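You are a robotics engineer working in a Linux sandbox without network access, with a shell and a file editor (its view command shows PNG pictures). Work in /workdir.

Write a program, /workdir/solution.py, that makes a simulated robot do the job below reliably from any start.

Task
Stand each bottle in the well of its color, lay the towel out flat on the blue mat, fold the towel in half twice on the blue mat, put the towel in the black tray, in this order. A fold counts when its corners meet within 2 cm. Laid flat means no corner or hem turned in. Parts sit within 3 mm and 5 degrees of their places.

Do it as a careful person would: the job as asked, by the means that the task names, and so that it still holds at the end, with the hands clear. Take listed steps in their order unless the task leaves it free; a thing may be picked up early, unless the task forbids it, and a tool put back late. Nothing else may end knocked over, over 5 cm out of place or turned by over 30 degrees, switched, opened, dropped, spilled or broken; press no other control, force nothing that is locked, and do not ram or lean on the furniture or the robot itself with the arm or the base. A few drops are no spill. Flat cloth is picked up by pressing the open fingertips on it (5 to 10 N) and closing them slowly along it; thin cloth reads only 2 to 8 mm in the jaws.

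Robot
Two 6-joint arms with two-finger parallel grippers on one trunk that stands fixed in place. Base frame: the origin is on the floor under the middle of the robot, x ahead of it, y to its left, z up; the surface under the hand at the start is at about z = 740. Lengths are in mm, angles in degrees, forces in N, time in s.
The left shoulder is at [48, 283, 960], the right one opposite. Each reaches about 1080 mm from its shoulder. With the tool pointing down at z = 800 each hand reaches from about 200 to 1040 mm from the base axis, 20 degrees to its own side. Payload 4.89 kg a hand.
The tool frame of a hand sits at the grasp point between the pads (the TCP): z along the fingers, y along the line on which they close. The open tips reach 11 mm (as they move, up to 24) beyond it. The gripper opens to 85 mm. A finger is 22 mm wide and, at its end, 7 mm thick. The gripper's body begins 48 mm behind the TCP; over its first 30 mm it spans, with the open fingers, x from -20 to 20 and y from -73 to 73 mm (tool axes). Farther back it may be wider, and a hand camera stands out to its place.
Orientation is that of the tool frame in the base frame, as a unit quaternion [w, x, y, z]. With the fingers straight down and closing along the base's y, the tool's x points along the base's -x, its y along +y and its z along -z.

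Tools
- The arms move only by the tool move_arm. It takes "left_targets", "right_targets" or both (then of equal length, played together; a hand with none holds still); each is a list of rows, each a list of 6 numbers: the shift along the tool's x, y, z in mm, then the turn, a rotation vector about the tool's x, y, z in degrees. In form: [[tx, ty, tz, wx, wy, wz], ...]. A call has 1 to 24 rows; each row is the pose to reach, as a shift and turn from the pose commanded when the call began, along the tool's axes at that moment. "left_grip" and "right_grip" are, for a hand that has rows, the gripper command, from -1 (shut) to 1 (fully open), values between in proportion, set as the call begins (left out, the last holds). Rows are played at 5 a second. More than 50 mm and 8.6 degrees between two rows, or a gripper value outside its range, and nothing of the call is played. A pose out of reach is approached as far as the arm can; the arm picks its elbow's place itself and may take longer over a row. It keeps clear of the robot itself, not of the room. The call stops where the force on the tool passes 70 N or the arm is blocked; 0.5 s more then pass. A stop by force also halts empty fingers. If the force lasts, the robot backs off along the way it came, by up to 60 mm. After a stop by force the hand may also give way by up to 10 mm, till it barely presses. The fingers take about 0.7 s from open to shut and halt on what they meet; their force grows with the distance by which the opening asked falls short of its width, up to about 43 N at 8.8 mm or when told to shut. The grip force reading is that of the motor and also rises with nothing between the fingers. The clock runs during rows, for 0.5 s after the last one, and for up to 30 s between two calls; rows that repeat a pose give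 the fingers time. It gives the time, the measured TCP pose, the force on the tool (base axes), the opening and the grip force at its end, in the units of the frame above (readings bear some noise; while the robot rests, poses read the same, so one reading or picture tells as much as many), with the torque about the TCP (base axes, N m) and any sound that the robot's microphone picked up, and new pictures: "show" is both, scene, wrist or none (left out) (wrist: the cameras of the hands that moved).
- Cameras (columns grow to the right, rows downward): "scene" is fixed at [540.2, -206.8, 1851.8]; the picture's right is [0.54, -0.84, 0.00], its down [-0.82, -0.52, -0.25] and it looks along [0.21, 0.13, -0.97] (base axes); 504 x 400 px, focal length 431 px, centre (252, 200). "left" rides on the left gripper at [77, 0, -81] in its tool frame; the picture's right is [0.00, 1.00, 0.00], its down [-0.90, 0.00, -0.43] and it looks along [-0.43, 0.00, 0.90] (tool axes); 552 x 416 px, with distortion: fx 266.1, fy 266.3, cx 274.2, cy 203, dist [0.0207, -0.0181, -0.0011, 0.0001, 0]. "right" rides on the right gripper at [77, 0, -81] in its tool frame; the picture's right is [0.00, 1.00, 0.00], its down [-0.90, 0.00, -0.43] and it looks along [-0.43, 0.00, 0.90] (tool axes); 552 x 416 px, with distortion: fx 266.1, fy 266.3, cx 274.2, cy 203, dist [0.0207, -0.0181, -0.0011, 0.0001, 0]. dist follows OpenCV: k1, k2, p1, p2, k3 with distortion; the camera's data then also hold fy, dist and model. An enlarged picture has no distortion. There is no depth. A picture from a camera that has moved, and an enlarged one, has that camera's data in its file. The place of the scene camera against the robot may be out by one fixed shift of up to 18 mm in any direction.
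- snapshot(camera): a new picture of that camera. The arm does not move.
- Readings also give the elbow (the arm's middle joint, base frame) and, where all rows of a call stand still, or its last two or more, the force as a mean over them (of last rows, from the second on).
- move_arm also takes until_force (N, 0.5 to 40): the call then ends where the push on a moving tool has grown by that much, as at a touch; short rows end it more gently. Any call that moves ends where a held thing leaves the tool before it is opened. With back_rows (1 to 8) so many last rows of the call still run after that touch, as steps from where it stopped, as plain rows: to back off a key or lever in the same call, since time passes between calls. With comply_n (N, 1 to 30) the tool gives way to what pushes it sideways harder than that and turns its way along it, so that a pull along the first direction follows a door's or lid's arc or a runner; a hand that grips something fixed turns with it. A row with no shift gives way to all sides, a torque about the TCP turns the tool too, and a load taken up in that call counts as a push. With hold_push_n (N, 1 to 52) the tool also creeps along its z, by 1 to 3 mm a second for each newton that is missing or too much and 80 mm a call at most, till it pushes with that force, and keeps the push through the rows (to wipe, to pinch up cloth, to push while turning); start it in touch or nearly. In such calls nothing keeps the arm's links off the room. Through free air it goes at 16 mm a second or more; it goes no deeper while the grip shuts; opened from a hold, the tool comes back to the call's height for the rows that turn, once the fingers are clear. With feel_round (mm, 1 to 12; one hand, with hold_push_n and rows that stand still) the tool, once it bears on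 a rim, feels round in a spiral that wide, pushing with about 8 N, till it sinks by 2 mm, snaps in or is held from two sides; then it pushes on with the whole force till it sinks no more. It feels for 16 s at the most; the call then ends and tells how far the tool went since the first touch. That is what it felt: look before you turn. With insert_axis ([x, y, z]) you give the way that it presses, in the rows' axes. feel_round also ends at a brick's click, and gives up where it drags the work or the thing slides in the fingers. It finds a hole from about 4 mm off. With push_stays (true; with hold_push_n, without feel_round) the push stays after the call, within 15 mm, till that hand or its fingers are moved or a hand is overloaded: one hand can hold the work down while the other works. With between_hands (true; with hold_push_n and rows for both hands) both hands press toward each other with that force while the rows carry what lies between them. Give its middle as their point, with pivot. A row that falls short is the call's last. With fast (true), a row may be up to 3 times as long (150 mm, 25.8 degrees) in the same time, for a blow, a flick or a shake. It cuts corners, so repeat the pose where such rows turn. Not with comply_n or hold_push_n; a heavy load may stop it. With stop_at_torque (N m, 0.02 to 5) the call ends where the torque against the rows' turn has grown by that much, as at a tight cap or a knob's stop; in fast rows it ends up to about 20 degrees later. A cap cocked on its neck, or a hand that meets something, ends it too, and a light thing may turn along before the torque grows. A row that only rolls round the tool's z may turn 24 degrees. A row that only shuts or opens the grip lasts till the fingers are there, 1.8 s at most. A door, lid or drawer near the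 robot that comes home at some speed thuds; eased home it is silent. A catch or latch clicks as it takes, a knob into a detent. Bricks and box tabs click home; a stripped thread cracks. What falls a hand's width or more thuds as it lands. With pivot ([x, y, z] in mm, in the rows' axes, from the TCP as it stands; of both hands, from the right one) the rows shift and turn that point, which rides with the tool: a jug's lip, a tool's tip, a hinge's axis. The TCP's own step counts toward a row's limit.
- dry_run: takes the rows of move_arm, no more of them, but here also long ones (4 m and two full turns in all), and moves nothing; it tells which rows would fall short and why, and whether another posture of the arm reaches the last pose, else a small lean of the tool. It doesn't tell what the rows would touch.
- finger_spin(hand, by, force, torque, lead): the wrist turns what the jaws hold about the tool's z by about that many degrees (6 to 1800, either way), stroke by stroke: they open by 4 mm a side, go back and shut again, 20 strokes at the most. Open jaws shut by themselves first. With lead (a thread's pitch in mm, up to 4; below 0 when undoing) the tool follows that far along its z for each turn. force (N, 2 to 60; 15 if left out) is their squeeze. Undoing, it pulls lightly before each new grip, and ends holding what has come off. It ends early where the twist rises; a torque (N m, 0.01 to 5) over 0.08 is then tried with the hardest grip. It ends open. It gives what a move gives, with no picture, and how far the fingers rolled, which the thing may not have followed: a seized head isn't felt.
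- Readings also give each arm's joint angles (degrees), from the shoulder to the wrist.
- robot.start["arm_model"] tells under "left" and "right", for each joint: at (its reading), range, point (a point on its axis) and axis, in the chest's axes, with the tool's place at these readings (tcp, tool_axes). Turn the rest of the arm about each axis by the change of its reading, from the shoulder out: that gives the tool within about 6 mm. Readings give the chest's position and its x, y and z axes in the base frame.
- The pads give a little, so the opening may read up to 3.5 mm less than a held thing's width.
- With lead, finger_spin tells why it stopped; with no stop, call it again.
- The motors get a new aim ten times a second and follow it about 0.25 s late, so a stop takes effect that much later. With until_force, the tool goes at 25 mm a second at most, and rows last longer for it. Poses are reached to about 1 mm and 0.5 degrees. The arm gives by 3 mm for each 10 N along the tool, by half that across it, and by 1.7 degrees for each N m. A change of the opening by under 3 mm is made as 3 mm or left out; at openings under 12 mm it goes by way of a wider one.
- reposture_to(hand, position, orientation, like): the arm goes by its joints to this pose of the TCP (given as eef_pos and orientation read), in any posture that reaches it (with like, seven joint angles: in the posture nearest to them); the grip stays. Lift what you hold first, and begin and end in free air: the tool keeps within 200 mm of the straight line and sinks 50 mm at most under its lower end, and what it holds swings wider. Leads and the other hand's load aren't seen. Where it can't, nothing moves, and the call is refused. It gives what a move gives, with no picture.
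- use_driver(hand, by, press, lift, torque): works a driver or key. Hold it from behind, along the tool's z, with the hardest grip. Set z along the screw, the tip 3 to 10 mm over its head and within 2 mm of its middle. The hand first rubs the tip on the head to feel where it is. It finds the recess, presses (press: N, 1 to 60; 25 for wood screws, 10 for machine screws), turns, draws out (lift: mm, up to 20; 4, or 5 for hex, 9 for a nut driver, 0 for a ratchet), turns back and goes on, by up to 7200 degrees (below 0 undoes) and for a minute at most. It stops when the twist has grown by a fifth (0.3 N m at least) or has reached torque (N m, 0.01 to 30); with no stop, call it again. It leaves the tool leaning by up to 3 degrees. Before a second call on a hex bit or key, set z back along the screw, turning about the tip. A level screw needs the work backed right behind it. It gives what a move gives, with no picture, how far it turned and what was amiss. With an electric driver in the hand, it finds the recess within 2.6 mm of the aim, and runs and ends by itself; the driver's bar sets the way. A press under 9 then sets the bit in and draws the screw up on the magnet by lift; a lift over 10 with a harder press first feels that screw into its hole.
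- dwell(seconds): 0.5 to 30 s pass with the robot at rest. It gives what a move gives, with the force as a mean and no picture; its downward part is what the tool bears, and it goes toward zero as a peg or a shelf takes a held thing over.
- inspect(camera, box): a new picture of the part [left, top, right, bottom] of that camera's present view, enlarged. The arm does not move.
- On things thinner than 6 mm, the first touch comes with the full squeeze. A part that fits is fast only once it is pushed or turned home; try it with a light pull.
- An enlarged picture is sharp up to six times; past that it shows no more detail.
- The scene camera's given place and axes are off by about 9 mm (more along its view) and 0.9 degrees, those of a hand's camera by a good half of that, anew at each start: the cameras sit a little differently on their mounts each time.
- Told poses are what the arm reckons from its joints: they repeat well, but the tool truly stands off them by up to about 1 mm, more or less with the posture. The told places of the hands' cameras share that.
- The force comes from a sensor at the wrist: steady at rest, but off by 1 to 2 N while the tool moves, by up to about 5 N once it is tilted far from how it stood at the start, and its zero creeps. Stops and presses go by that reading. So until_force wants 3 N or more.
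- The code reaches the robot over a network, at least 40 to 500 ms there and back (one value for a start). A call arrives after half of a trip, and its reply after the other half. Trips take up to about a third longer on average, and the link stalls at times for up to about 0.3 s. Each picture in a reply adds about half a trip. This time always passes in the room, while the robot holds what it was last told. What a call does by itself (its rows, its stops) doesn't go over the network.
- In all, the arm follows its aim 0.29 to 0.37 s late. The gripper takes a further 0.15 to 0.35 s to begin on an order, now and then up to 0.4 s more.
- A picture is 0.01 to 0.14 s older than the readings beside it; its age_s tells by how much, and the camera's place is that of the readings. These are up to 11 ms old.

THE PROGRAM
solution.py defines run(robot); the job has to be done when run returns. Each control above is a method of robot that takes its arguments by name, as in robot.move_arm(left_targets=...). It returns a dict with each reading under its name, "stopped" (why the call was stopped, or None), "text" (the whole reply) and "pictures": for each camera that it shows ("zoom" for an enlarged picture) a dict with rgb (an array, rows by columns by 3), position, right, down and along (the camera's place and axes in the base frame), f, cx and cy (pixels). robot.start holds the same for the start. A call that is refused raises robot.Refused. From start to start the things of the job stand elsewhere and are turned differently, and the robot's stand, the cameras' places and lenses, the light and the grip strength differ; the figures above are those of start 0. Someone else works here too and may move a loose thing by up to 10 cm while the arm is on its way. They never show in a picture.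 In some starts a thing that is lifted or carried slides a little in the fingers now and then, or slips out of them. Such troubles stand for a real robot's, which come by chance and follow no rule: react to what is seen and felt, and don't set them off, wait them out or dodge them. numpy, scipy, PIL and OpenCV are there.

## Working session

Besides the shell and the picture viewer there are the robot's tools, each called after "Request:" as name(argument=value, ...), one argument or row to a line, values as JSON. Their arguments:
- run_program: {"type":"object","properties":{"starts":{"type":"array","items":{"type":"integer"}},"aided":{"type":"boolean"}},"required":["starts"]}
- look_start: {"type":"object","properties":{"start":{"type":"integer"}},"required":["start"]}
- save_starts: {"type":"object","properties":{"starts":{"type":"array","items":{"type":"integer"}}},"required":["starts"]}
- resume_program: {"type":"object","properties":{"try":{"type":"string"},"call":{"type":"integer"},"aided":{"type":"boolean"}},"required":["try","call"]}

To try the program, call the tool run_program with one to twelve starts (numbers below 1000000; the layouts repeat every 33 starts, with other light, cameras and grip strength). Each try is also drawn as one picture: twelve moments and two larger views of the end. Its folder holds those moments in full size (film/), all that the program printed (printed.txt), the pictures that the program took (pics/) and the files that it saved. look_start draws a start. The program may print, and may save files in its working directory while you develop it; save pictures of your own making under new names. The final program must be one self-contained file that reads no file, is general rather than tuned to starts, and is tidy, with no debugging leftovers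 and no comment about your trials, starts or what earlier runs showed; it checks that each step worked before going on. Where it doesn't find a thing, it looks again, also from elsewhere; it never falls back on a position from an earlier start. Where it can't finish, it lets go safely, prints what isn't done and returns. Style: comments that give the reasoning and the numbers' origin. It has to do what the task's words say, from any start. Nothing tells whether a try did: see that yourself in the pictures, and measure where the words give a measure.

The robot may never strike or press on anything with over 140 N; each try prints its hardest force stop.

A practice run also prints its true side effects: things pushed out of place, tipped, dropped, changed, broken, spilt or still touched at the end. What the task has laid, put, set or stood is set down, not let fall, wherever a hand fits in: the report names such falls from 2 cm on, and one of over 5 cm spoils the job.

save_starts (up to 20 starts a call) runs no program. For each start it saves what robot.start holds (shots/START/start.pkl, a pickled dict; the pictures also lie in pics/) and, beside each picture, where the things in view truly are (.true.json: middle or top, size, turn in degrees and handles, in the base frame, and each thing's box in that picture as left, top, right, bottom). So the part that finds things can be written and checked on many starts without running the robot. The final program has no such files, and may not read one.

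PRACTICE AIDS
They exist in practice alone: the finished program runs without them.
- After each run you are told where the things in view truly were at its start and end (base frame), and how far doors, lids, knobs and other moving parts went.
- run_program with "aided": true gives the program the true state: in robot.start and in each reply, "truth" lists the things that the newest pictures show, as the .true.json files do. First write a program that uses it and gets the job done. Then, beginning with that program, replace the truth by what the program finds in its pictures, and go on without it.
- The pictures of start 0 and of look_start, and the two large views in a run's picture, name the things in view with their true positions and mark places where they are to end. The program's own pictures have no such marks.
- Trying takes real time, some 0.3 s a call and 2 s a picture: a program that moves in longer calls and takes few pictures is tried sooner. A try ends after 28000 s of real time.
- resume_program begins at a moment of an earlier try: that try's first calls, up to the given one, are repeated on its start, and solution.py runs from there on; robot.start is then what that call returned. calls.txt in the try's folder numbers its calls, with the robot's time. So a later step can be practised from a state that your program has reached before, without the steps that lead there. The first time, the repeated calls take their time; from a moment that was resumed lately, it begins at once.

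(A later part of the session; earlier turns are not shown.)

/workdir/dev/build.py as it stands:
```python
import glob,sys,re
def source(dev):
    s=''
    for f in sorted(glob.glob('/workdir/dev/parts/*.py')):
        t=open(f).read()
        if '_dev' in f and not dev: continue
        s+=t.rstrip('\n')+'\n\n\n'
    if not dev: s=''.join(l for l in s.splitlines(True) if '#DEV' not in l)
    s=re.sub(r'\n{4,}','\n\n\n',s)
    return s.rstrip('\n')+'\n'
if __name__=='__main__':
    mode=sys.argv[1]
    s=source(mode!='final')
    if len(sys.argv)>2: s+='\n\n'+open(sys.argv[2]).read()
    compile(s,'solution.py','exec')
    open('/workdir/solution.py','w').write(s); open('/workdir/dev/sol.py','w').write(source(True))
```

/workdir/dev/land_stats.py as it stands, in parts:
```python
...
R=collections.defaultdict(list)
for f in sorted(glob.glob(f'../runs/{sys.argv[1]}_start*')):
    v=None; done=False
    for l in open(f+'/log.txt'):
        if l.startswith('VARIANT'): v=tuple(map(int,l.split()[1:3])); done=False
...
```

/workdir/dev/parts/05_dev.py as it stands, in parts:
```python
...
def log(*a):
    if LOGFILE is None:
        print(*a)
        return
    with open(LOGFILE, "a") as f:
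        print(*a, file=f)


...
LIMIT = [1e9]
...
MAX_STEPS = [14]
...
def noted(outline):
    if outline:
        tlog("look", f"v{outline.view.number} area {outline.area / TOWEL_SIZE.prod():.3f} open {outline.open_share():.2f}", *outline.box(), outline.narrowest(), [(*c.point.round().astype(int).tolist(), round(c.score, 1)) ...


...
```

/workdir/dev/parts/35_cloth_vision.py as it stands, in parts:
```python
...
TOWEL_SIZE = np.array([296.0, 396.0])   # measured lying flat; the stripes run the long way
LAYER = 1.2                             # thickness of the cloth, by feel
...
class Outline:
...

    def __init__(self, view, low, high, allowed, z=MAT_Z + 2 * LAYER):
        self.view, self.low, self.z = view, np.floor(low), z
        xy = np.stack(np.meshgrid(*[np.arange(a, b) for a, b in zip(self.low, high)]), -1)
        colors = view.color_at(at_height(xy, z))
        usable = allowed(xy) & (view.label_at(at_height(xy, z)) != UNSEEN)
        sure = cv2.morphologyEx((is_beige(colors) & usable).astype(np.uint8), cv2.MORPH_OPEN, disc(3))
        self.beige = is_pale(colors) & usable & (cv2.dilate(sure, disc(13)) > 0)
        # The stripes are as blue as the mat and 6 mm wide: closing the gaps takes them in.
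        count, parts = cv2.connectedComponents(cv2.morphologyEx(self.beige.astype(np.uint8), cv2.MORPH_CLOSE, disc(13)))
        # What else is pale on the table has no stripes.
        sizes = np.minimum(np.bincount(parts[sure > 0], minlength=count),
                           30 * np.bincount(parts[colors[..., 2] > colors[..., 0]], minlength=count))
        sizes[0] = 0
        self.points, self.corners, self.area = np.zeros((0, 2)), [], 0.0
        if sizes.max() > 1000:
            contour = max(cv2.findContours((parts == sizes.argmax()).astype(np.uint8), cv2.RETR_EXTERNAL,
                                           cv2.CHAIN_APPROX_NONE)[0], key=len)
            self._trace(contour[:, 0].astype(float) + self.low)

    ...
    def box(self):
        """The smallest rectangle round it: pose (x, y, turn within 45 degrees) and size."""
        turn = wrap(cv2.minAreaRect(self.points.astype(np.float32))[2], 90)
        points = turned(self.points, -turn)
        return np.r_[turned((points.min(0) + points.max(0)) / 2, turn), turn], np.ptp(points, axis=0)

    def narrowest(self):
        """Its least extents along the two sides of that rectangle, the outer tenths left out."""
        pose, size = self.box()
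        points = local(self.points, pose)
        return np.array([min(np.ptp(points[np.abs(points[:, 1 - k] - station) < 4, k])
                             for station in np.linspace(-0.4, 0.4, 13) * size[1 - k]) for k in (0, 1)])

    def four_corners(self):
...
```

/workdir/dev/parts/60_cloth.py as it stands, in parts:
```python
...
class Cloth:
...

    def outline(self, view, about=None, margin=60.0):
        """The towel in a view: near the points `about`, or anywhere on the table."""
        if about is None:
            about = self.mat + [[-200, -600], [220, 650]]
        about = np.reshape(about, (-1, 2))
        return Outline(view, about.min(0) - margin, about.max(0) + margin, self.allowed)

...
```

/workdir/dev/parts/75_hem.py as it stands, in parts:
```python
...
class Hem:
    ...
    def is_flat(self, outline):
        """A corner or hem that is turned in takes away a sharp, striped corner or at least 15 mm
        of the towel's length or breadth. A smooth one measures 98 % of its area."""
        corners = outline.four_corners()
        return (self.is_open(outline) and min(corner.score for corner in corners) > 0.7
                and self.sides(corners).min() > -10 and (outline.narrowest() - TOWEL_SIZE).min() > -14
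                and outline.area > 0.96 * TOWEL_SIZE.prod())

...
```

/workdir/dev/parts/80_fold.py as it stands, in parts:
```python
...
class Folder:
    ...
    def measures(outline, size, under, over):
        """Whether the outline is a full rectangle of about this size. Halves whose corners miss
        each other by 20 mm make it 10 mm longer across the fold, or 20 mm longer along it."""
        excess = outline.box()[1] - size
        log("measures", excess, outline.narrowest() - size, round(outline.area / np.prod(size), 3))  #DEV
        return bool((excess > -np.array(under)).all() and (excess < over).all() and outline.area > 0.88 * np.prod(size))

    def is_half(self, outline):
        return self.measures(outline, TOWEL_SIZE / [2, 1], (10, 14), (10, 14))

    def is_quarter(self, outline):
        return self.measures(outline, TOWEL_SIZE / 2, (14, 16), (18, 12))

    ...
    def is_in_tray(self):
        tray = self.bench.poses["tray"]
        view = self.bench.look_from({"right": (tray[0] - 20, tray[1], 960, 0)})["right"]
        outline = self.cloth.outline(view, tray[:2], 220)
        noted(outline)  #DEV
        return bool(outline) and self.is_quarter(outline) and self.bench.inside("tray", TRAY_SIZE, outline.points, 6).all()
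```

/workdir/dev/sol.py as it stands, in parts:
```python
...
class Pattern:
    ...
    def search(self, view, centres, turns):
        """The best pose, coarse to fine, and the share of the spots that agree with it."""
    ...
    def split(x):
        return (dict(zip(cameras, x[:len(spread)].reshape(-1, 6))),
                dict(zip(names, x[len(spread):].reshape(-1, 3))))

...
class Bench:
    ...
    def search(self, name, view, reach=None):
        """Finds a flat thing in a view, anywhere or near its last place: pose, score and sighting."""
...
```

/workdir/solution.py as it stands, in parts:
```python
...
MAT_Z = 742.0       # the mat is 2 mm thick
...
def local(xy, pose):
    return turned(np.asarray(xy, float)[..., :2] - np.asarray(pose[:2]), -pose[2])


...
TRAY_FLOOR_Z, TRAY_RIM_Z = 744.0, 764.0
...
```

View /workdir/pics/m.png

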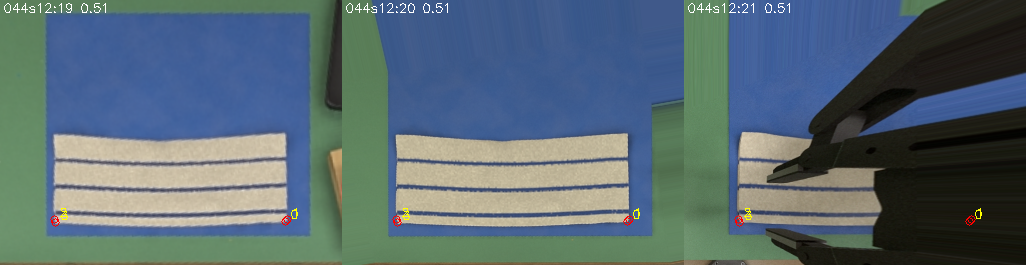

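```bash
cd /workdir/dev; mkdir -p old/parts044; cp parts/*.py old/parts044/
python3 - <<'E'
import re
def sub(f,a,b,n=1):
    s=open(f).read(); assert s.count(a)>=1,(f,a); open(f,'w').write(s.replace(a,b))
sub('parts/35_cloth_vision.py','''    def narrowest(self):
        """Its least extents along the two sides of that rectangle, the outer tenths left out."""
        pose, size = self.box()
        points = local(self.points, pose)
        return np.array([min(np.ptp(points[np.abs(points[:, 1 - k] - station) < 4, k])
                             for station in np.linspace(-0.4, 0.4, 13) * size[1 - k]) for k in (0, 1)])
''','''    def extents(self):
        """Its extents along the two sides of that rectangle (columns), at 13 stations (rows)."""
        pose, size = self.box()
        points = local(self.points, pose)
        return np.array([[np.ptp(points[np.abs(points[:, 1 - k] - share * size[1 - k]) < 4, k]) for k in (0, 1)]
                         for share in np.linspace(-0.4, 0.4, 13)])
''')
sub('parts/05_dev.py','outline.narrowest()','outline.extents().min(0), outline.extents().max(0)')
sub('parts/75_hem.py','(outline.narrowest() - TOWEL_SIZE)','(outline.extents() - TOWEL_SIZE)')
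sub('parts/80_fold.py','''        excess = outline.box()[1] - size
        log("measures", excess, outline.narrowest() - size, round(outline.area / np.prod(size), 3))  #DEV
''','''        excess = outline.extents() - size
        log("measures", excess.min(0), np.median(excess, 0), excess.max(0), round(outline.area / np.prod(size), 3))  #DEV
''')
sub('parts/80_fold.py','(10, 14), (10, 14))','(12, 16), (10, 14))')
sub('parts/80_fold.py','(14, 16), (18, 12))','(16, 20), (20, 14))')
sub('parts/80_fold.py','''        outline = self.cloth.outline(view, tray[:2], 220)
        noted(outline)  #DEV
        return bool(outline) and self.is_quarter(outline) and''','''        outline = self.cloth.outline(view, tray[:2], 220, z=TRAY_FLOOR_Z + 8)
        noted(outline)  #DEV
        return bool(outline) and self.measures(outline, TOWEL_SIZE / 2, (25, 30), (25, 22)) and''')
sub('parts/60_cloth.py','def outline(self, view, about=None, margin=60.0):','def outline(self, view, about=None, margin=60.0, z=MAT_Z + 2 * LAYER):')
sub('parts/60_cloth.py','about.max(0) + margin, self.allowed)','about.max(0) + margin, self.allowed, z)')
sub('parts/35_cloth_vision.py','allowed, z=MAT_Z + 2 * LAYER):','allowed, z):')
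E
cat > r_all.py <<'E'
_run = run
def run(robot):
    MAX_STEPS[0] = 12
    LIMIT[0] = 2700
    try: _run(robot)
    except DevStop: print("dev stop")
    except GiveUp as e: print("gave up", e)
E
python3 build.py dev r_all.py; python3 -c "import ast;ast.parse(open('../solution.py').read())"; grep -n "Outline(" parts/*.py *.py | head
```

```text
parts/60_cloth.py:51:        return Outline(view, about.min(0) - margin, about.max(0) + margin, self.allowed, z)
sol.py:1525:        return Outline(view, about.min(0) - margin, about.max(0) + margin, self.allowed, z)
```

Request:
run_program(
  starts=[0,1,3,5,7,9,10,12,14,15,16,18],
  aided=true,
)

```text
start 0: the program ran to its end; ended at 1226 s after 457 calls; force stops 0; side effects: none; picture: runs/045_start0/film.png
truly, at the start (base frame, mm): color wheel caddy middle [679.0, -420.0, 758.0], turned 174.0 degrees; white squeeze bottle middle [763.0, 25.0, 798.0], turned 161.0 degrees; red squeeze bottle middle [891.0, -103.0, 798.0], turned -124.0 degrees; orange squeeze bottle middle [690.0, -121.0, 798.0], turned 110.0 degrees; yellow squeeze bottle middle [929.0, 96.0, 798.0], turned 71.0 degrees; green squeeze bottle middle [799.0, 85.0, 798.0], turned 108.0 degrees; blue squeeze bottle middle [785.0, -202.0, 798.0], turned -51.0 degrees; purple squeeze bottle middle [769.0, -78.0, 798.0], turned 33.0 degrees; towel middle [829.0, 377.0, 761.0], its own corners [[791.0, 335.0, 741.0], [929.0, 346.0, 754.0], [869.0, 404.0, 753.0], [686.0, 426.0, 741.0]], 27% lying open; blue mat top [815.0, -15.0, 742.0], turned -90.0 degrees; linen tray top [910.0, -429.0, 744.0], turned -101.0 degrees
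truly, at the end (base frame, mm): color wheel caddy middle [679.0, -420.0, 758.0], turned 174.0 degrees; white squeeze bottle middle [679.0, -420.0, 804.0], turned 161.0 degrees; red squeeze bottle middle [647.0, -464.0, 804.0], turned -63.0 degrees; orange squeeze bottle middle [625.0, -414.0, 804.0], turned 109.0 degrees; yellow squeeze bottle middle [657.0, -371.0, 804.0], turned -29.0 degrees; green squeeze bottle middle [712.0, -376.0, 804.0], turned 104.0 degrees; blue squeeze bottle middle [734.0, -426.0, 804.0], turned -52.0 degrees; purple squeeze bottle middle [702.0, -471.0, 804.0], turned -12.0 degrees; towel middle [712.0, -2.0, 745.0], its own corners [[649.0, -198.0, 750.0], [653.0, -195.0, 748.0], [671.0, 185.0, 743.0], [648.0, 190.0, 758.0]], 50% lying open; blue mat top [815.0, -15.0, 742.0], turned -90.0 degrees; linen tray top [910.0, -429.0, 744.0], turned -101.0 degrees
dev stop

start 1: the program ran to its end; ended at 959 s after 368 calls; force stops 0; side effects: none; picture: runs/045_start1/film.png
truly, at the start (base frame, mm): color wheel caddy middle [723.0, -368.0, 758.0], turned 89.0 degrees; white squeeze bottle middle [771.0, 6.0, 798.0], turned -98.0 degrees; red squeeze bottle middle [864.0, -176.0, 798.0], turned -167.0 degrees; orange squeeze bottle middle [879.0, 90.0, 798.0], turned -173.0 degrees; yellow squeeze bottle middle [725.0, -118.0, 798.0], turned -20.0 degrees; green squeeze bottle middle [675.0, -195.0, 798.0], turned -89.0 degrees; blue squeeze bottle middle [861.0, -99.0, 798.0], turned -84.0 degrees; purple squeeze bottle middle [785.0, -135.0, 798.0], turned 167.0 degrees; towel middle [798.0, 367.0, 760.0], its own corners [[776.0, 340.0, 741.0], [904.0, 348.0, 751.0], [845.0, 394.0, 756.0], [673.0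, 427.0, 741.0]], 27% lying open; blue mat top [815.0, -15.0, 742.0], turned -90.0 degrees; linen tray top [944.0, -385.0, 744.0], turned -87.0 degrees
truly, at the end (base frame, mm): color wheel caddy middle [723.0, -368.0, 758.0], turned 89.0 degrees; white squeeze bottle middle [724.0, -368.0, 804.0], turned -98.0 degrees; red squeeze bottle middle [675.0, -340.0, 804.0], turned 174.0 degrees; orange squeeze bottle middle [723.0, -313.0, 804.0], turned 102.0 degrees; yellow squeeze bottle middle [772.0, -342.0, 804.0], turned -20.0 degrees; green squeeze bottle middle [770.0, -396.0, 804.0], turned -69.0 degrees; blue squeeze bottle middle [723.0, -424.0, 804.0], turned -144.0 degrees; purple squeeze bottle middle [676.0, -394.0, 804.0], turned -158.0 degrees; towel middle [614.0, 27.0, 739.0], its own corners [[586.0, -151.0, 647.0], [621.0, 9.0, 760.0], [794.0, 175.0, 743.0], [524.0, 152.0, 708.0]], 39% lying open; blue mat top [815.0, -15.0, 742.0], turned -90.0 degrees; linen tray top [944.0, -385.0, 744.0], turned -87.0 degrees; black tray middle [944.0, -385.0, 752.0], turned -87.0 degrees
dev stop

start 3: the program ran to its end; ended at 1009 s after 387 calls; force stops 0; side effects: none; picture: runs/045_start3/film.png
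truly, at the start (base frame, mm): color wheel caddy middle [710.0, -389.0, 758.0], turned -174.0 degrees; white squeeze bottle middle [932.0, 129.0, 798.0], turned -58.0 degrees; red squeeze bottle middle [789.0, -11.0, 798.0], turned 36.0 degrees; orange squeeze bottle middle [715.0, -142.0, 798.0], turned 64.0 degrees; yellow squeeze bottle middle [794.0, -77.0, 798.0], turned 123.0 degrees; green squeeze bottle middle [928.0, 43.0, 798.0], turned 68.0 degrees; blue squeeze bottle middle [794.0, 66.0, 798.0], turned -152.0 degrees; purple squeeze bottle middle [652.0, -159.0, 798.0], turned -11.0 degrees; towel middle [890.0, 364.0, 759.0], its own corners [[856.0, 343.0, 751.0], [952.0, 255.0, 756.0], [1015.0, 427.0, 758.0], [798.0, 493.0, 741.0]], 30% lying open; blue mat top [815.0, -15.0, 742.0], turned -90.0 degrees; linen tray top [956.0, -417.0, 744.0], turned -98.0 degrees
truly, at the end (base frame, mm): color wheel caddy middle [710.0, -389.0, 758.0], turned -174.0 degrees; white squeeze bottle middle [711.0, -390.0, 804.0], turned -58.0 degrees; red squeeze bottle middle [689.0, -439.0, 804.0], turned 91.0 degrees; orange squeeze bottle middle [655.0, -396.0, 804.0], turned 79.0 degrees; yellow squeeze bottle middle [678.0, -345.0, 804.0], turned 169.0 degrees; green squeeze bottle middle [732.0, -339.0, 804.0], turned 53.0 degrees; blue squeeze bottle middle [766.0, -385.0, 804.0], turned -147.0 degrees; purple squeeze bottle middle [742.0, -433.0, 804.0], turned -31.0 degrees; towel middle [785.0, -12.0, 743.0], its own corners [[948.0, -195.0, 755.0], [654.0, -215.0, 748.0], [627.0, 177.0, 743.0], [925.0, 193.0, 745.0]], 100% lying open; blue mat top [815.0, -15.0, 742.0], turned -90.0 degrees; linen tray top [956.0, -417.0, 744.0], turned -98.0 degrees
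dev stop

start 5: the program ran to its end; ended at 1055 s after 366 calls; force stops 1, the hardest at 70 N; side effects: none; picture: runs/045_start5/film.png
truly, at the start (base frame, mm): color wheel caddy middle [695.0, -408.0, 758.0], turned -2.0 degrees; white squeeze bottle middle [820.0, -8.0, 798.0], turned 113.0 degrees; red squeeze bottle middle [689.0, -5.0, 798.0], turned 55.0 degrees; orange squeeze bottle middle [919.0, 44.0, 798.0], turned 146.0 degrees; yellow squeeze bottle middle [777.0, -130.0, 798.0], turned -28.0 degrees; green squeeze bottle middle [698.0, -209.0, 798.0], turned -144.0 degrees; blue squeeze bottle middle [895.0, -192.0, 798.0], turned -36.0 degrees; purple squeeze bottle middle [766.0, 95.0, 798.0], turned 118.0 degrees; towel middle [831.0, 358.0, 758.0], its own corners [[804.0, 334.0, 741.0], [924.0, 279.0, 760.0], [873.0, 384.0, 762.0], [700.0, 447.0, 741.0]], 30% lying open; blue mat top [815.0, -15.0, 742.0], turned -90.0 degrees; linen tray top [938.0, -395.0, 744.0], turned -94.0 degrees
truly, at the end (base frame, mm): color wheel caddy middle [695.0, -408.0, 758.0], turned -2.0 degrees; white squeeze bottle middle [696.0, -408.0, 804.0], turned 113.0 degrees; red squeeze bottle middle [725.0, -361.0, 804.0], turned 110.0 degrees; orange squeeze bottle middle [751.0, -410.0, 804.0], turned 146.0 degrees; yellow squeeze bottle middle [722.0, -458.0, 804.0], turned -59.0 degrees; green squeeze bottle middle [666.0, -456.0, 804.0], turned -154.0 degrees; blue squeeze bottle middle [640.0, -406.0, 804.0], turned -31.0 degrees; purple squeeze bottle middle [669.0, -359.0, 804.0], turned 68.0 degrees; towel middle [658.0, -2.0, 731.0], its own corners [[792.0, -199.0, 743.0], [557.0, -195.0, 664.0], [571.0, 190.0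, 665.0], [795.0, 195.0, 743.0]], 78% lying open; blue mat top [815.0, -15.0, 742.0], turned -90.0 degrees; linen tray top [938.0, -395.0, 744.0], turned -94.0 degrees; black tray middle [938.0, -395.0, 752.0], turned -94.0 degrees
dev stop

start 7: the program ran to its end; ended at 976 s after 379 calls; force stops 0; side effects: none; picture: runs/045_start7/film.png
truly, at the start (base frame, mm): color wheel caddy middle [698.0, -274.0, 758.0], turned 5.0 degrees; white squeeze bottle middle [829.0, -21.0, 798.0], turned -14.0 degrees; red squeeze bottle middle [792.0, 219.0, 798.0], turned -25.0 degrees; orange squeeze bottle middle [881.0, 89.0, 798.0], turned -19.0 degrees; yellow squeeze bottle middle [742.0, -77.0, 798.0], turned 162.0 degrees; green squeeze bottle middle [715.0, 33.0, 798.0], turned -51.0 degrees; blue squeeze bottle middle [897.0, -123.0, 798.0], turned -82.0 degrees; purple squeeze bottle middle [898.0, 180.0, 798.0], turned 145.0 degrees; towel middle [839.0, 439.0, 760.0], its own corners [[813.0, 428.0, 741.0], [897.0, 342.0, 753.0], [871.0, 454.0, 755.0], [743.0, 556.0, 741.0]], 27% lying open; blue mat top [815.0, 35.0, 742.0], turned -90.0 degrees; linen tray top [928.0, -374.0, 744.0], turned -80.0 degrees
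truly, at the end (base frame, mm): color wheel caddy middle [698.0, -274.0, 758.0], turned 5.0 degrees; white squeeze bottle middle [697.0, -273.0, 804.0], turned -14.0 degrees; red squeeze bottle middle [720.0, -223.0, 804.0], turned 25.0 degrees; orange squeeze bottle middle [753.0, -269.0, 804.0], turned -3.0 degrees; yellow squeeze bottle middle [729.0, -318.0, 804.0], turned 132.0 degrees; green squeeze bottle middle [675.0, -323.0, 804.0], turned -76.0 degrees; blue squeeze bottle middle [643.0, -278.0, 804.0], turned -67.0 degrees; purple squeeze bottle middle [667.0, -229.0, 804.0], turned 100.0 degrees; towel middle [792.0, 44.0, 743.0], its own corners [[645.0, 238.0, 743.0], [941.0, 241.0, 748.0], [944.0, -151.0, 743.0], [652.0, -150.0, 750.0]], 98% lying open; blue mat top [815.0, 35.0, 742.0], turned -90.0 degrees; linen tray top [928.0, -374.0, 744.0], turned -80.0 degrees
dev stop

start 9: the program ran to its end; ended at 1051 s after 388 calls; force stops 0; side effects: none; picture: runs/045_start9/film.png
truly, at the start (base frame, mm): color wheel caddy middle [721.0, -391.0, 758.0], turned -92.0 degrees; white squeeze bottle middle [831.0, -99.0, 798.0], turned 65.0 degrees; red squeeze bottle middle [638.0, -69.0, 798.0], turned 61.0 degrees; orange squeeze bottle middle [720.0, -184.0, 798.0], turned 61.0 degrees; yellow squeeze bottle middle [852.0, 0.0, 798.0], turned -179.0 degrees; green squeeze bottle middle [693.0, 76.0, 798.0], turned -117.0 degrees; blue squeeze bottle middle [775.0, 137.0, 798.0], turned -41.0 degrees; purple squeeze bottle middle [713.0, -97.0, 798.0], turned 95.0 degrees; towel middle [777.0, 366.0, 761.0], its own corners [[734.0, 341.0, 741.0], [851.0, 258.0, 759.0], [852.0, 363.0, 744.0], [698.0, 460.0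, 741.0]], 25% lying open; blue mat top [815.0, -15.0, 742.0], turned -90.0 degrees; linen tray top [932.0, -390.0, 744.0], turned -90.0 degrees; black tray middle [932.0, -390.0, 752.0], turned -90.0 degrees
truly, at the end (base frame, mm): color wheel caddy middle [721.0, -391.0, 758.0], turned -92.0 degrees; white squeeze bottle middle [721.0, -390.0, 804.0], turned 72.0 degrees; red squeeze bottle middle [767.0, -420.0, 804.0], turned 50.0 degrees; orange squeeze bottle middle [718.0, -445.0, 804.0], turned 1.0 degrees; yellow squeeze bottle middle [673.0, -418.0, 804.0], turned -180.0 degrees; green squeeze bottle middle [673.0, -362.0, 804.0], turned -117.0 degrees; blue squeeze bottle middle [723.0, -337.0, 804.0], turned -112.0 degrees; purple squeeze bottle middle [770.0, -364.0, 804.0], turned 120.0 degrees; towel middle [715.0, -2.0, 744.0], its own corners [[651.0, 192.0, 756.0], [654.0, 194.0, 743.0], [650.0, -201.0, 743.0], [648.0, -195.0, 744.0]], 52% lying open; blue mat top [815.0, -15.0, 742.0], turned -90.0 degrees; linen tray top [932.0, -390.0, 744.0], turned -90.0 degrees
dev stop

start 10: the program ran to its end; ended at 1094 s after 441 calls; force stops 0; side effects: none; picture: runs/045_start10/film.png
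truly, at the start (base frame, mm): color wheel caddy middle [697.0, -379.0, 758.0], turned -12.0 degrees; white squeeze bottle middle [735.0, -35.0, 798.0], turned -141.0 degrees; red squeeze bottle middle [655.0, -185.0, 798.0], turned 75.0 degrees; orange squeeze bottle middle [669.0, 60.0, 798.0], turned -150.0 degrees; yellow squeeze bottle middle [822.0, 56.0, 798.0], turned -75.0 degrees; green squeeze bottle middle [934.0, 105.0, 798.0], turned -31.0 degrees; blue squeeze bottle middle [632.0, -15.0, 798.0], turned 62.0 degrees; purple squeeze bottle middle [921.0, -139.0, 798.0], turned 57.0 degrees; towel middle [752.0, 317.0, 762.0], its own corners [[711.0, 265.0, 747.0], [834.0, 234.0, 763.0], [795.0, 325.0, 767.0], [633.0, 419.0, 741.0]], 26% lying open; blue mat top [815.0, -15.0, 742.0], turned -90.0 degrees; linen tray top [944.0, -391.0, 744.0], turned -87.0 degrees
truly, at the end (base frame, mm): color wheel caddy middle [697.0, -379.0, 758.0], turned -12.0 degrees; white squeeze bottle middle [697.0, -379.0, 804.0], turned -141.0 degrees; red squeeze bottle middle [735.0, -338.0, 804.0], turned 129.0 degrees; orange squeeze bottle middle [751.0, -391.0, 804.0], turned -149.0 degrees; yellow squeeze bottle middle [713.0, -431.0, 804.0], turned -20.0 degrees; green squeeze bottle middle [660.0, -420.0, 804.0], turned -6.0 degrees; blue squeeze bottle middle [643.0, -367.0, 804.0], turned 62.0 degrees; purple squeeze bottle middle [680.0, -326.0, 804.0], turned 7.0 degrees; towel middle [718.0, -3.0, 744.0], its own corners [[653.0, -195.0, 753.0], [658.0, -197.0, 751.0], [657.0, 195.0, 743.0], [652.0, 192.0, 743.0]], 51% lying open; blue mat top [815.0, -15.0, 742.0], turned -90.0 degrees; linen tray top [944.0, -391.0, 744.0], turned -87.0 degrees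; leaflet middle [1182.0, -186.0, 873.0], turned -91.0 degrees; black tray middle [944.0, -391.0, 752.0], turned -87.0 degrees
dev stop

start 12: the program ran to its end; ended at 940 s after 377 calls; force stops 0; side effects: none; picture: runs/045_start12/film.png
truly, at the start (base frame, mm): color wheel caddy middle [693.0, -364.0, 758.0], turned 13.0 degrees; white squeeze bottle middle [786.0, 2.0, 798.0], turned 166.0 degrees; red squeeze bottle middle [925.0, 39.0, 798.0], turned 22.0 degrees; orange squeeze bottle middle [830.0, -162.0, 798.0], turned 179.0 degrees; yellow squeeze bottle middle [913.0, -148.0, 798.0], turned 59.0 degrees; green squeeze bottle middle [679.0, 35.0, 798.0], turned 78.0 degrees; blue squeeze bottle middle [773.0, -81.0, 798.0], turned 124.0 degrees; purple squeeze bottle middle [910.0, -52.0, 798.0], turned -178.0 degrees; towel middle [826.0, 359.0, 760.0], its own corners [[809.0, 337.0, 753.0], [912.0, 256.0, 758.0], [873.0, 362.0, 758.0], [728.0, 466.0, 741.0]], 27% lying open; blue mat top [815.0, -15.0, 742.0], turned -90.0 degrees; linen tray top [925.0, -398.0, 744.0], turned -96.0 degrees; black tray middle [925.0, -398.0, 752.0], turned -96.0 degrees
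truly, at the end (base frame, mm): color wheel caddy middle [693.0, -364.0, 758.0], turned 13.0 degrees; white squeeze bottle middle [693.0, -363.0, 804.0], turned 166.0 degrees; red squeeze bottle middle [709.0, -312.0, 804.0], turned 92.0 degrees; orange squeeze bottle middle [746.0, -351.0, 804.0], turned -161.0 degrees; yellow squeeze bottle middle [732.0, -404.0, 804.0], turned 59.0 degrees; green squeeze bottle middle [678.0, -417.0, 804.0], turned 123.0 degrees; blue squeeze bottle middle [640.0, -376.0, 804.0], turned 133.0 degrees; purple squeeze bottle middle [656.0, -324.0, 804.0], turned 147.0 degrees; towel middle [726.0, 0.0, 748.0], its own corners [[651.0, 181.0, 744.0], [662.0, 188.0, 743.0], [655.0, -190.0, 743.0], [670.0, -193.0, 744.0]], 43% lying open; blue mat top [815.0, -15.0, 742.0], turned -90.0 degrees; linen tray top [925.0, -398.0, 744.0], turned -96.0 degrees
dev stop

start 14: the program ran to its end; ended at 903 s after 306 calls; force stops 1, the hardest at 70 N; side effects: none; picture: runs/045_start14/film.png
truly, at the start (base frame, mm): color wheel caddy middle [689.0, -474.0, 758.0], turned -166.0 degrees; white squeeze bottle middle [723.0, -126.0, 798.0], turned 82.0 degrees; red squeeze bottle middle [816.0, -82.0, 798.0], turned 84.0 degrees; orange squeeze bottle middle [903.0, -241.0, 798.0], turned 149.0 degrees; yellow squeeze bottle middle [656.0, -122.0, 798.0], turned -30.0 degrees; green squeeze bottle middle [851.0, 34.0, 798.0], turned -95.0 degrees; blue squeeze bottle middle [921.0, -143.0, 798.0], turned -15.0 degrees; purple squeeze bottle middle [831.0, -209.0, 798.0], turned -106.0 degrees; towel middle [795.0, 295.0, 759.0], its own corners [[750.0, 248.0, 741.0], [902.0, 270.0, 744.0], [862.0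, 337.0, 757.0], [661.0, 341.0, 741.0]], 27% lying open; blue mat top [815.0, -65.0, 742.0], turned -90.0 degrees; linen tray top [920.0, -434.0, 744.0], turned -87.0 degrees
truly, at the end (base frame, mm): color wheel caddy middle [689.0, -474.0, 758.0], turned -166.0 degrees; white squeeze bottle middle [689.0, -474.0, 804.0], turned 82.0 degrees; red squeeze bottle middle [673.0, -527.0, 804.0], turned 10.0 degrees; orange squeeze bottle middle [635.0, -487.0, 804.0], turned 179.0 degrees; yellow squeeze bottle middle [651.0, -435.0, 804.0], turned -57.0 degrees; green squeeze bottle middle [704.0, -422.0, 804.0], turned -70.0 degrees; blue squeeze bottle middle [742.0, -460.0, 804.0], turned -160.0 degrees; purple squeeze bottle middle [728.0, -513.0, 804.0], turned -121.0 degrees; towel middle [918.0, -446.0, 749.0], its own corners [[846.0, -352.0, 745.0], [850.0, -367.0, 745.0], [833.0, -366.0, 748.0], [845.0, -349.0, 746.0]], 27% lying open; blue mat top [815.0, -65.0, 742.0], turned -90.0 degrees; linen tray top [920.0, -434.0, 744.0], turned -87.0 degrees

start 15: the program ran to its end; ended at 912 s after 317 calls; force stops 0; side effects: none; picture: runs/045_start15/film.png
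truly, at the start (base frame, mm): color wheel caddy middle [689.0, -491.0, 758.0], turned -17.0 degrees; white squeeze bottle middle [935.0, 58.0, 798.0], turned -138.0 degrees; red squeeze bottle middle [748.0, -98.0, 798.0], turned 79.0 degrees; orange squeeze bottle middle [776.0, -244.0, 798.0], turned 31.0 degrees; yellow squeeze bottle middle [937.0, -70.0, 798.0], turned -105.0 degrees; green squeeze bottle middle [755.0, -33.0, 798.0], turned 124.0 degrees; blue squeeze bottle middle [841.0, -158.0, 798.0], turned 6.0 degrees; purple squeeze bottle middle [704.0, -219.0, 798.0], turned -121.0 degrees; towel middle [793.0, 231.0, 761.0], its own corners [[757.0, 220.0, 741.0], [837.0, 129.0, 758.0], [813.0, 228.0, 781.0], [686.0, 361.0, 741.0]], 27% lying open; blue mat top [815.0, -115.0, 742.0], turned -90.0 degrees; linen tray top [929.0, -516.0, 744.0], turned -98.0 degrees
truly, at the end (base frame, mm): color wheel caddy middle [689.0, -491.0, 758.0], turned -17.0 degrees; white squeeze bottle middle [688.0, -490.0, 804.0], turned 9.0 degrees; red squeeze bottle middle [729.0, -454.0, 804.0], turned 109.0 degrees; orange squeeze bottle middle [741.0, -507.0, 804.0], turned 27.0 degrees; yellow squeeze bottle middle [701.0, -544.0, 804.0], turned -159.0 degrees; green squeeze bottle middle [649.0, -529.0, 804.0], turned 89.0 degrees; blue squeeze bottle middle [636.0, -474.0, 804.0], turned 6.0 degrees; purple squeeze bottle middle [677.0, -437.0, 804.0], turned -166.0 degrees; towel middle [720.0, -104.0, 744.0], its own corners [[657.0, 96.0, 744.0], [659.0, 93.0, 743.0], [652.0, -304.0, 743.0], [648.0, -300.0, 745.0]], 52% lying open; blue mat top [815.0, -115.0, 742.0], turned -90.0 degrees; linen tray top [929.0, -516.0, 744.0], turned -98.0 degrees
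dev stop

start 16: the program ran to its end; ended at 1120 s after 372 calls; force stops 0; side effects: none; picture: runs/045_start16/film.png
truly, at the start (base frame, mm): color wheel caddy middle [729.0, -442.0, 758.0], turned -90.0 degrees; white squeeze bottle middle [996.0, -112.0, 798.0], turned 75.0 degrees; red squeeze bottle middle [828.0, -176.0, 798.0], turned -143.0 degrees; orange squeeze bottle middle [994.0, -16.0, 798.0], turned 44.0 degrees; yellow squeeze bottle middle [826.0, -254.0, 798.0], turned -26.0 degrees; green squeeze bottle middle [866.0, -10.0, 798.0], turned 103.0 degrees; blue squeeze bottle middle [736.0, -224.0, 798.0], turned 85.0 degrees; purple squeeze bottle middle [801.0, -33.0, 798.0], turned -113.0 degrees; towel middle [834.0, 264.0, 761.0], its own corners [[810.0, 246.0, 741.0], [941.0, 220.0, 749.0], [877.0, 280.0, 756.0], [722.0, 354.0, 741.0]], 28% lying open; blue mat top [865.0, -115.0, 742.0], turned -90.0 degrees; linen tray top [939.0, -528.0, 744.0], turned -90.0 degrees; black tray middle [939.0, -528.0, 752.0], turned -90.0 degrees
truly, at the end (base frame, mm): color wheel caddy middle [729.0, -442.0, 758.0], turned -90.0 degrees; white squeeze bottle middle [730.0, -442.0, 804.0], turned 90.0 degrees; red squeeze bottle middle [776.0, -470.0, 804.0], turned -143.0 degrees; orange squeeze bottle middle [729.0, -497.0, 804.0], turned -71.0 degrees; yellow squeeze bottle middle [682.0, -469.0, 804.0], turned -26.0 degrees; green squeeze bottle middle [682.0, -415.0, 804.0], turned 128.0 degrees; blue squeeze bottle middle [730.0, -387.0, 804.0], turned 25.0 degrees; purple squeeze bottle middle [777.0, -415.0, 804.0], turned -87.0 degrees; towel middle [702.0, -101.0, 729.0], its own corners [[847.0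, 92.0, 743.0], [600.0, 84.0, 672.0], [610.0, -282.0, 642.0], [814.0, -299.0, 743.0]], 74% lying open; blue mat top [865.0, -115.0, 742.0], turned -90.0 degrees; linen tray top [939.0, -528.0, 744.0], turned -90.0 degrees
dev stop

start 18: the program ran to its end; ended at 1149 s after 422 calls; force stops 0; side effects: none; picture: runs/045_start18/film.png
truly, at the start (base frame, mm): color wheel caddy middle [682.0, -268.0, 758.0], turned -85.0 degrees; white squeeze bottle middle [747.0, 177.0, 798.0], turned -100.0 degrees; red squeeze bottle middle [765.0, -109.0, 798.0], turned 121.0 degrees; orange squeeze bottle middle [954.0, 92.0, 798.0], turned -2.0 degrees; yellow squeeze bottle middle [788.0, -33.0, 798.0], turned 102.0 degrees; green squeeze bottle middle [891.0, 210.0, 798.0], turned -88.0 degrees; blue squeeze bottle middle [675.0, 37.0, 798.0], turned 89.0 degrees; purple squeeze bottle middle [743.0, 109.0, 798.0], turned -56.0 degrees; towel middle [853.0, 465.0, 760.0], its own corners [[814.0, 443.0, 741.0], [929.0, 367.0, 748.0], [933.0, 464.0, 763.0], [804.0, 564.0, 741.0]], 28% lying open; blue mat top [815.0, 85.0, 742.0], turned -90.0 degrees; linen tray top [937.0, -294.0, 744.0], turned -97.0 degrees
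truly, at the end (base frame, mm): color wheel caddy middle [682.0, -268.0, 758.0], turned -85.0 degrees; white squeeze bottle middle [682.0, -268.0, 804.0], turned -100.0 degrees; red squeeze bottle middle [731.0, -291.0, 804.0], turned 121.0 degrees; orange squeeze bottle middle [686.0, -324.0, 804.0], turned -66.0 degrees; yellow squeeze bottle middle [637.0, -301.0, 804.0], turned 102.0 degrees; green squeeze bottle middle [632.0, -245.0, 804.0], turned -128.0 degrees; blue squeeze bottle middle [677.0, -214.0, 804.0], turned 19.0 degrees; purple squeeze bottle middle [728.0, -237.0, 804.0], turned -31.0 degrees; towel middle [714.0, 97.0, 744.0], its own corners [[650.0, -99.0, 744.0], [652.0, -100.0, 743.0], [653.0, 296.0, 743.0], [649.0, 291.0, 744.0]], 51% lying open; blue mat top [815.0, 85.0, 742.0], turned -90.0 degrees; linen tray top [937.0, -294.0, 744.0], turned -97.0 degrees
dev stop
```

```bash
cd /workdir/dev; cat > st.py <<'E'
# step summary: st.py NNN [starts]
import sys,re,glob
for d in sorted(glob.glob(f'../runs/{sys.argv[1]}_start*'),key=lambda d:int(d.split('start')[1])):
    if len(sys.argv)>2 and d.split('start')[1] not in sys.argv[2:]: continue
    out=[];last=''
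    for l in open(d+'/log.txt'):
        if l.startswith('T #') and ' look ' in l:
            m=re.search(r'\]\] (\S+) (\S+) d01.* max (\d+) (v\d+)',l); last=f'{m[4]}:{m[1]}' if m else re.search(r'v\d+',l)[0]
        elif l.startswith('== step'):
            n=l.split()[3].split('.'); out.append(f"[{last}]"+{'Hem.fold':'FOLD1','Folder.fold':'FOLD2','Folder.put_in_tray':'TRAY'}.get(l.split()[3],''))
        elif l.startswith('did'): out[-1]+=re.sub(r"[\[\]'\n]|did ",'',l)
        elif l.startswith('SPOILED'): out[-1]+='!'+l[8:-1][:34]
        elif l.startswith('== '): out.append(l[3:-1])
    print(d[8:],' '.join(out))
E
python3 st.py 045
```

```text
045_start0 bottle white 1 bottle yellow 1 bottle yellow 2 bottle orange 1 bottle orange 2 bottle red 1 bottle red 2 bottle purple 1 bottle blue 1 bottle green 1 bottles done [] #142 [v59:0.27]heap [v71:0.78]draw [v79:1.0]FOLD1 [v85:0.51]FOLD2 [v89:0.31]heap [v102:0.77]draw [v109:1.0]FOLD1 [v115:0.51]FOLD2 [v119:0.29]heap [v132:0.78]draw [v139:0.99]FOLD1
045_start1 bottle white 1 bottle yellow 1 bottle orange 1 bottle red 1 bottle purple 1 bottle blue 1 bottle green 1 bottles done [] #65 [v36:0.27]!the towel slipped from the fingers [v45:0.23]!the towel slipped from the fingers [v51:0.25]!stopped in row 4 (right hand): the [v60:0.34]!the fingers closed on nothing [v63:0.35]heap [v73:0.67]draw [v80:0.95]lay [v85:0.8]draw [v92:1.0]lay [v97:0.79]draw [v104:0.99]heap [v113:0.39]!the towel has been moved [v121:0.39]
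045_start3 bottle white 1 bottle white 2 bottle yellow 1 bottle orange 1 bottle red 1 bottle purple 1 bottle blue 1 bottle green 1 bottle green 2 bottles done [] #85 [v40:0.3]heap [v50:0.79]draw [v57:0.96]lay [v62:0.82]draw [v69:1.0]FOLD1 [v75:0.51]FOLD2 [v79:0.3]heap [v92:0.79]draw [v99:1.0]FOLD1 [v105:0.5]!stopped in row 3 (right hand): the [v111:0.44]heap [v121:0.77]draw [v128:1.0]FOLD1
045_start5 bottle white 1 bottle yellow 1 bottle orange 1 bottle orange 2 bottle red 1 bottle purple 1 bottle blue 1 bottle green 1 bottles done [] #74 [v38:0.3]heap [v48:0.78]draw [v55:1.0]FOLD1 [v61:0.51]FOLD2 [v65:0.29]heap [v78:0.79]draw [v85:1.0]lay [v90:0.78]draw [v97:1.0]lay [v102:0.72]draw [v110:0.78]draw [v117:0.89]heap [v127:0.78]
045_start7 bottle white 1 bottle yellow 1 bottle orange 1 bottle red 1 bottle red 2 bottle purple 1 bottle purple 2 bottle blue 1 bottle green 1 bottles done [] #87 [v40:0.27]heap [v50:0.78]draw [v57:1.0]FOLD1 [v63:0.51]FOLD2 [v67:0.35]!no free corner shows [v73:0.44]heap [v85:0.74]draw [v93:0.96]draw [v101:1.0]FOLD1 [v107:0.52]FOLD2!the fingers closed on nothing [v111:0.47]heap [v121:0.78]draw [v128:0.98]FOLD1
045_start9 bottle white 1 bottle white 2 bottle yellow 1 bottle orange 1 bottle red 1 bottle purple 1 bottle blue 1 bottle green 1 bottles done [] #104 [v46:0.25]heap [v59:0.77]draw [v66:1.0]FOLD1 [v72:0.5]FOLD2 [v76:0.27]TRAY [v82:0.29]heap [v87:0.24]heap [v99:0.73]draw [v103:1.0]!the fingers closed on nothing [v107:0.96]lay [v112:0.78]draw [v119:1.0]FOLD1 [v125:0.52]FOLD2
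045_start10 bottle white 1 bottle yellow 1 bottle orange 1 bottle red 1 bottle purple 1 bottle blue 1 bottle green 1 bottle green 2 bottles done [] #80 [v38:0.26]heap [v48:0.77]draw [v56:0.88]draw [v63:0.99]FOLD1 [v69:0.5]FOLD2 [v73:0.31]!stopped in row 5 (right hand): the [v89:0.41]!the fingers closed on nothing [v96:0.34]heap [v116:0.83]draw [v123:1.0]FOLD1 [v129:0.51]FOLD2!the lower hem would not show [v135:0.51]FOLD2
045_start12 bottle white 1 bottle yellow 1 bottle orange 1 bottle red 1 bottle red 2 bottle purple 1 bottle blue 1 bottle green 1 bottle green 2 bottles done [] #86 [v42:0.27]heap [v55:0.71]draw [v62:0.96]draw [v67:0.99]FOLD1 [v73:0.5]FOLD2 [v77:0.28]!stopped in row 3 (left hand): the  [v84:0.4]heap [v93:0.72]draw [v101:0.99]lay [v105:0.79]draw [v113:1.0]FOLD1 [v119:0.5]FOLD2!the lower hem would not show [v127:0.43]
045_start14 bottle white 1 bottle yellow 1 bottle yellow 2 bottle yellow 3 bottle orange 1 bottle red 1 bottle purple 1 bottle blue 1 bottle green 1 bottles done [] #100 [v49:0.27]!the towel slipped from the fingers [v59:0.36]!the towel slipped from the fingers [v62:0.22]heap [v75:0.73]draw [v83:0.87]draw [v90:1.0]FOLD1 [v96:0.51]FOLD2 [v100:0.26]TRAY all done #305
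045_start15 bottle white 1 bottle white 2 bottle white 3 bottle yellow 1 bottle orange 1 bottle red 1 bottle purple 1 bottle blue 1 bottle green 1 bottle blue 2 bottle blue 3 bottle blue 4 bottle blue 5 bottle blue 6 bottle blue 7 bottle blue 8 bottle blue 9 bottle blue 10 bottle blue 11 bottle blue 12 bottles done [10] #158 [v124:0.27]!stopped in row 3 (right hand): the [v131:0.45]heap [v144:0.78]draw [v151:1.0]draw [v155:0.98]FOLD1!the towel has been moved [v161:0.98]FOLD1!the towel has been moved [v167:0.98]FOLD1!the towel has been moved [v173:0.98]FOLD1!the towel has been moved [v179:0.98]FOLD1!the towel has been moved [v185:0.98]FOLD1!the towel has been moved [v191:0.98]FOLD1!the towel has been moved [v197:0.98]FOLD1 [v203:0.52]FOLD2
045_start16 bottle white 1 bottle white 2 bottle yellow 1 bottle orange 1 bottle orange 2 bottle red 1 bottle purple 1 bottle blue 1 bottle green 1 bottles done [] #82 [v40:0.28]heap [v57:0.79]draw [v63:0.98]lay [v69:0.8]draw [v75:1.0]FOLD1 [v81:0.51]FOLD2 [v85:0.26]TRAY [v94:0.27]heap [v96:0.24]heap
045_start18 bottle white 1 bottle yellow 1 bottle orange 1 bottle orange 2 bottle red 1 bottle purple 1 bottle blue 1 bottle green 1 bottle green 2 bottle green 3 bottles done [] #99 [v44:0.28]heap [v57:0.78]draw [v64:0.98]draw [v68:1.0]FOLD1 [v74:0.51]FOLD2 [v78:0.34]heap [v97:0.78]draw [v104:0.99]FOLD1 [v110:0.49]FOLD2!the lower hem would not show [v118:0.43]lay [v123:0.79]draw [v130:1.0]FOLD1 [v136:0.51]FOLD2
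```

```bash
cd /workdir/dev; cat > f2.py <<'E'
# second folds: f2.py NNN
import sys,re,glob,numpy as np
for d in sorted(glob.glob(f'../runs/{sys.argv[1]}_start*'),key=lambda d:int(d.split('start')[1])):
    on=False
    for l in open(d+'/log.txt'):
        if l.startswith('== step'):
            on='Folder.fold' in l
            if on: print('\n'+d[8:],l.split()[-1],end=' ')
        elif on and l.startswith('T #'):
            m=re.match(r'T #(\d+) (\w+) (\[\[.*?\]\]) (\S+) (\S+) .* max (\d+) ?(.*)',l)
            if not m: continue
            if m[2]=='strip': print('strip',m[7],end=' ')
            elif m[2] in('hanging','look'): print('\n   ',m[2],m[3],m[5],'max',m[6],m[7][:4],end=' ')
        elif on and l.startswith(('SPOILED','measures')): print(l.strip()[:70],end=' ')
        elif on and 'hold_push' in l and "_grip': -1.0" in l: print('w',re.findall(r' w([\d.]+)',l),end=' ')
E
python3 f2.py 045
```

```text
045_start0 #238 strip -3.0 [22.75, 22.75] w ['4.1', '7.2'] 
    hanging [[671, 178, 769], [712, 176, 743], [749, 133, 743], [672, 165, 769]] 966.0 max 94  
    look [[660, 127, 743], [712, 152, 743], [752, 131, 743], [670, 123, 743]] 784.0 max 92 v89  measures [ -5.4 -98.1] [28.   9.4] [47.9 21.1] 1.211 
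045_start0 #347 strip -3.5 [22.5, 21.25] w ['3.2', '2.0'] 
    hanging [[667, 190, 769], [714, 172, 745], [733, 136, 744], [670, 155, 773]] 969.0 max 89  
    look [[664, 126, 743], [717, 148, 743], [736, 130, 743], [670, 123, 743]] 780.0 max 72 v119 measures [ -2.8 -75.6] [14.4  9. ] [30.2 22.1] 1.138 
045_start3 #192 strip -1.5 [18.0, 16.25] w ['2.5', '6.5'] 
    hanging [[736, 135, 743], [686, 177, 766], [675, 185, 769], [717, 174, 743]] 969.0 max 83  
    look [[738, 133, 743], [681, 127, 743], [666, 126, 743], [713, 151, 743]] 781.0 max 72 v79  measures [-10.9 -87.3] [20.1  9.9] [37.5 20.8] 1.158 
045_start5 #154 strip -2.25 [15.5, 15.75] w ['2.7', '8.0'] 
    hanging [[732, 125, 743], [675, 177, 769], [667, 188, 767], [705, 177, 743]] 966.0 max 94  
    look [[732, 125, 743], [668, 121, 745], [658, 125, 743], [687, 136, 743]] 777.0 max 74 v65  measures [  1.  -84.8] [20.3 11.1] [33.9 14. ] 1.148 
045_start7 #167 strip -2.25 [17.25, 15.75] w ['3.3', '8.2'] 
    hanging [[828, 188, 743], [674, 217, 768], [663, 231, 769], [735, 257, 743]] 965.0 max 172  
    look [[848, 196, 743], [675, 147, 759], [669, 162, 757], [781, 211, 743]] 783.0 max 183 v67  measures [ -2.3 -89.3] [37.8  3.3] [65.7 41.8] 1.368 
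045_start7 #307 strip 0.25 [22.0, 20.0] w ['0.0', '8.2'] SPOILED the fingers closed on nothing 
    look [[653, 234, 743], [652, 220, 752], [672, -142, 748], [654, -137, 755]] 776.0 max 377 v111 measures [ -5.7 -27.6] [ -2.  -22.7] [ -0.6 -16.5] 0.925 
045_start9 #200 strip -2.5 [22.25, 22.25] w ['4.1', '5.5'] 
    hanging [[669, 193, 769], [669, 191, 764], [671, 180, 766], [669, 170, 777]] 969.0 max 25  
    look [[651, 107, 747], [662, 123, 749], [663, 122, 747], [663, 108, 743]] 769.0 max 20 v76  measures [-3.1  2.7] [1.6 9. ] [ 5.6 12.8] 1.038 
045_start9 #388 
045_start10 #175 strip -1.25 [16.5, 17.5] w ['3.7', '8.5'] 
    hanging [[730, 127, 743], [685, 168, 769], [666, 186, 772], [708, 177, 743]] 967.0 max 92  
    look [[734, 126, 743], [679, 126, 743], [659, 125, 743], [722, 157, 743]] 780.0 max 75 v73  measures [-43.  -95.1] [19.9  9.1] [40.9 28.1] 1.184 
045_start10 #421 strip -0.75 [0.0, 0.0] strip -1.5 [3.25, 3.25] SPOILED the lower hem would not show 
    look [[653, -195, 753], [658, -197, 751], [657, 195, 743], [652, 192, 743]] 755.0 max 392 v135 measures [-4.  -3.4] [-3. -1.] [1.7 1.8] 0.98 
045_start10 #439 
045_start12 #191 strip -2.25 [18.5, 17.75] w ['3.7', '6.9'] 
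    hanging [[723, 180, 743], [674, 193, 770], [675, 172, 771], [743, 124, 743]] 969.0 max 101  
    look [[742, 161, 743], [666, 119, 743], [674, 92, 755], [743, 128, 743]] 780.0 max 98 v77  measures [-74.7 -65.2] [21.7  3.8] [30.7 35.7] 1.161 
045_start12 #345 strip -3.75 [0.0, 0.0] strip -4.75 [0.0, 0.0] strip -4.25 [0.0, 0.0] strip -8.25 [0.0, 0.0] strip -14.25 [0.0, 3.25] SPOILED the lower hem would not show 
    look [[651, 181, 744], [662, 188, 743], [655, -190, 743], [670, -193, 744]] 776.0 max 381 v127 measures [-39.9 -11.5] [-27.4  -2.6] [-3.5 -1.1] 0.838 
045_start14 #269 strip -2.75 [15.5, 17.5] w ['4.8', '8.3'] 
    hanging [[673, 177, 764], [667, 153, 775], [664, 178, 769], [663, 175, 764]] 966.0 max 27  
    look [[665, 111, 743], [661, 95, 743], [656, 108, 745], [658, 113, 743]] 771.0 max 18 v100 measures [-3.  -2.6] [0.  0.5] [6. 4.] 1.003 
045_start15 #317 
045_start16 #220 strip -0.75 [8.25, 10.5] w ['2.4', '6.8'] 
    hanging [[711, 172, 779], [707, 175, 768], [703, 154, 768], [707, 141, 776]] 972.0 max 35  
    look [[714, 95, 749], [704, 100, 749], [699, 96, 749], [700, 83, 743]] 762.0 max 19 v85  measures [-0.9  1.9] [1.3 3.3] [7.1 8. ] 1.026 
045_start18 #200 strip -3.5 [16.25, 16.0] w ['3.5', '7.5'] 
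    hanging [[781, 235, 743], [679, 254, 766], [677, 281, 766], [706, 278, 743]] 968.0 max 116  
    look [[797, 224, 743], [674, 223, 743], [662, 224, 743], [692, 235, 750]] 799.0 max 135 v78  measures [ 15.  -74.6] [61.1  0.1] [69.3 12.4] 1.315 
045_start18 #342 strip -2.0 [0.0, 0.0] strip -8.0 [0.0, 3.25] strip -9.0 [0.0, 0.0] strip -7.5 [0.0, 3.25] strip -7.0 [3.25, 3.5] SPOILED the lower hem would not show 
    look [[647, -85, 743], [654, -97, 743], [652, 285, 743], [648, 274, 743]] 792.0 max 382 v118 measures [-36. -11.] [-24.8  -7.9] [-3. -6.] 0.836 
045_start18 #422 
```

```bash
cd /workdir/dev; python3 views.py 5 045s0:89 045s0:119 045s3:79 045s5:65 045s7:67 045s9:76 045s10:73 045s12:77 045s14:100 045s16:85
```

```text
(no output)
```

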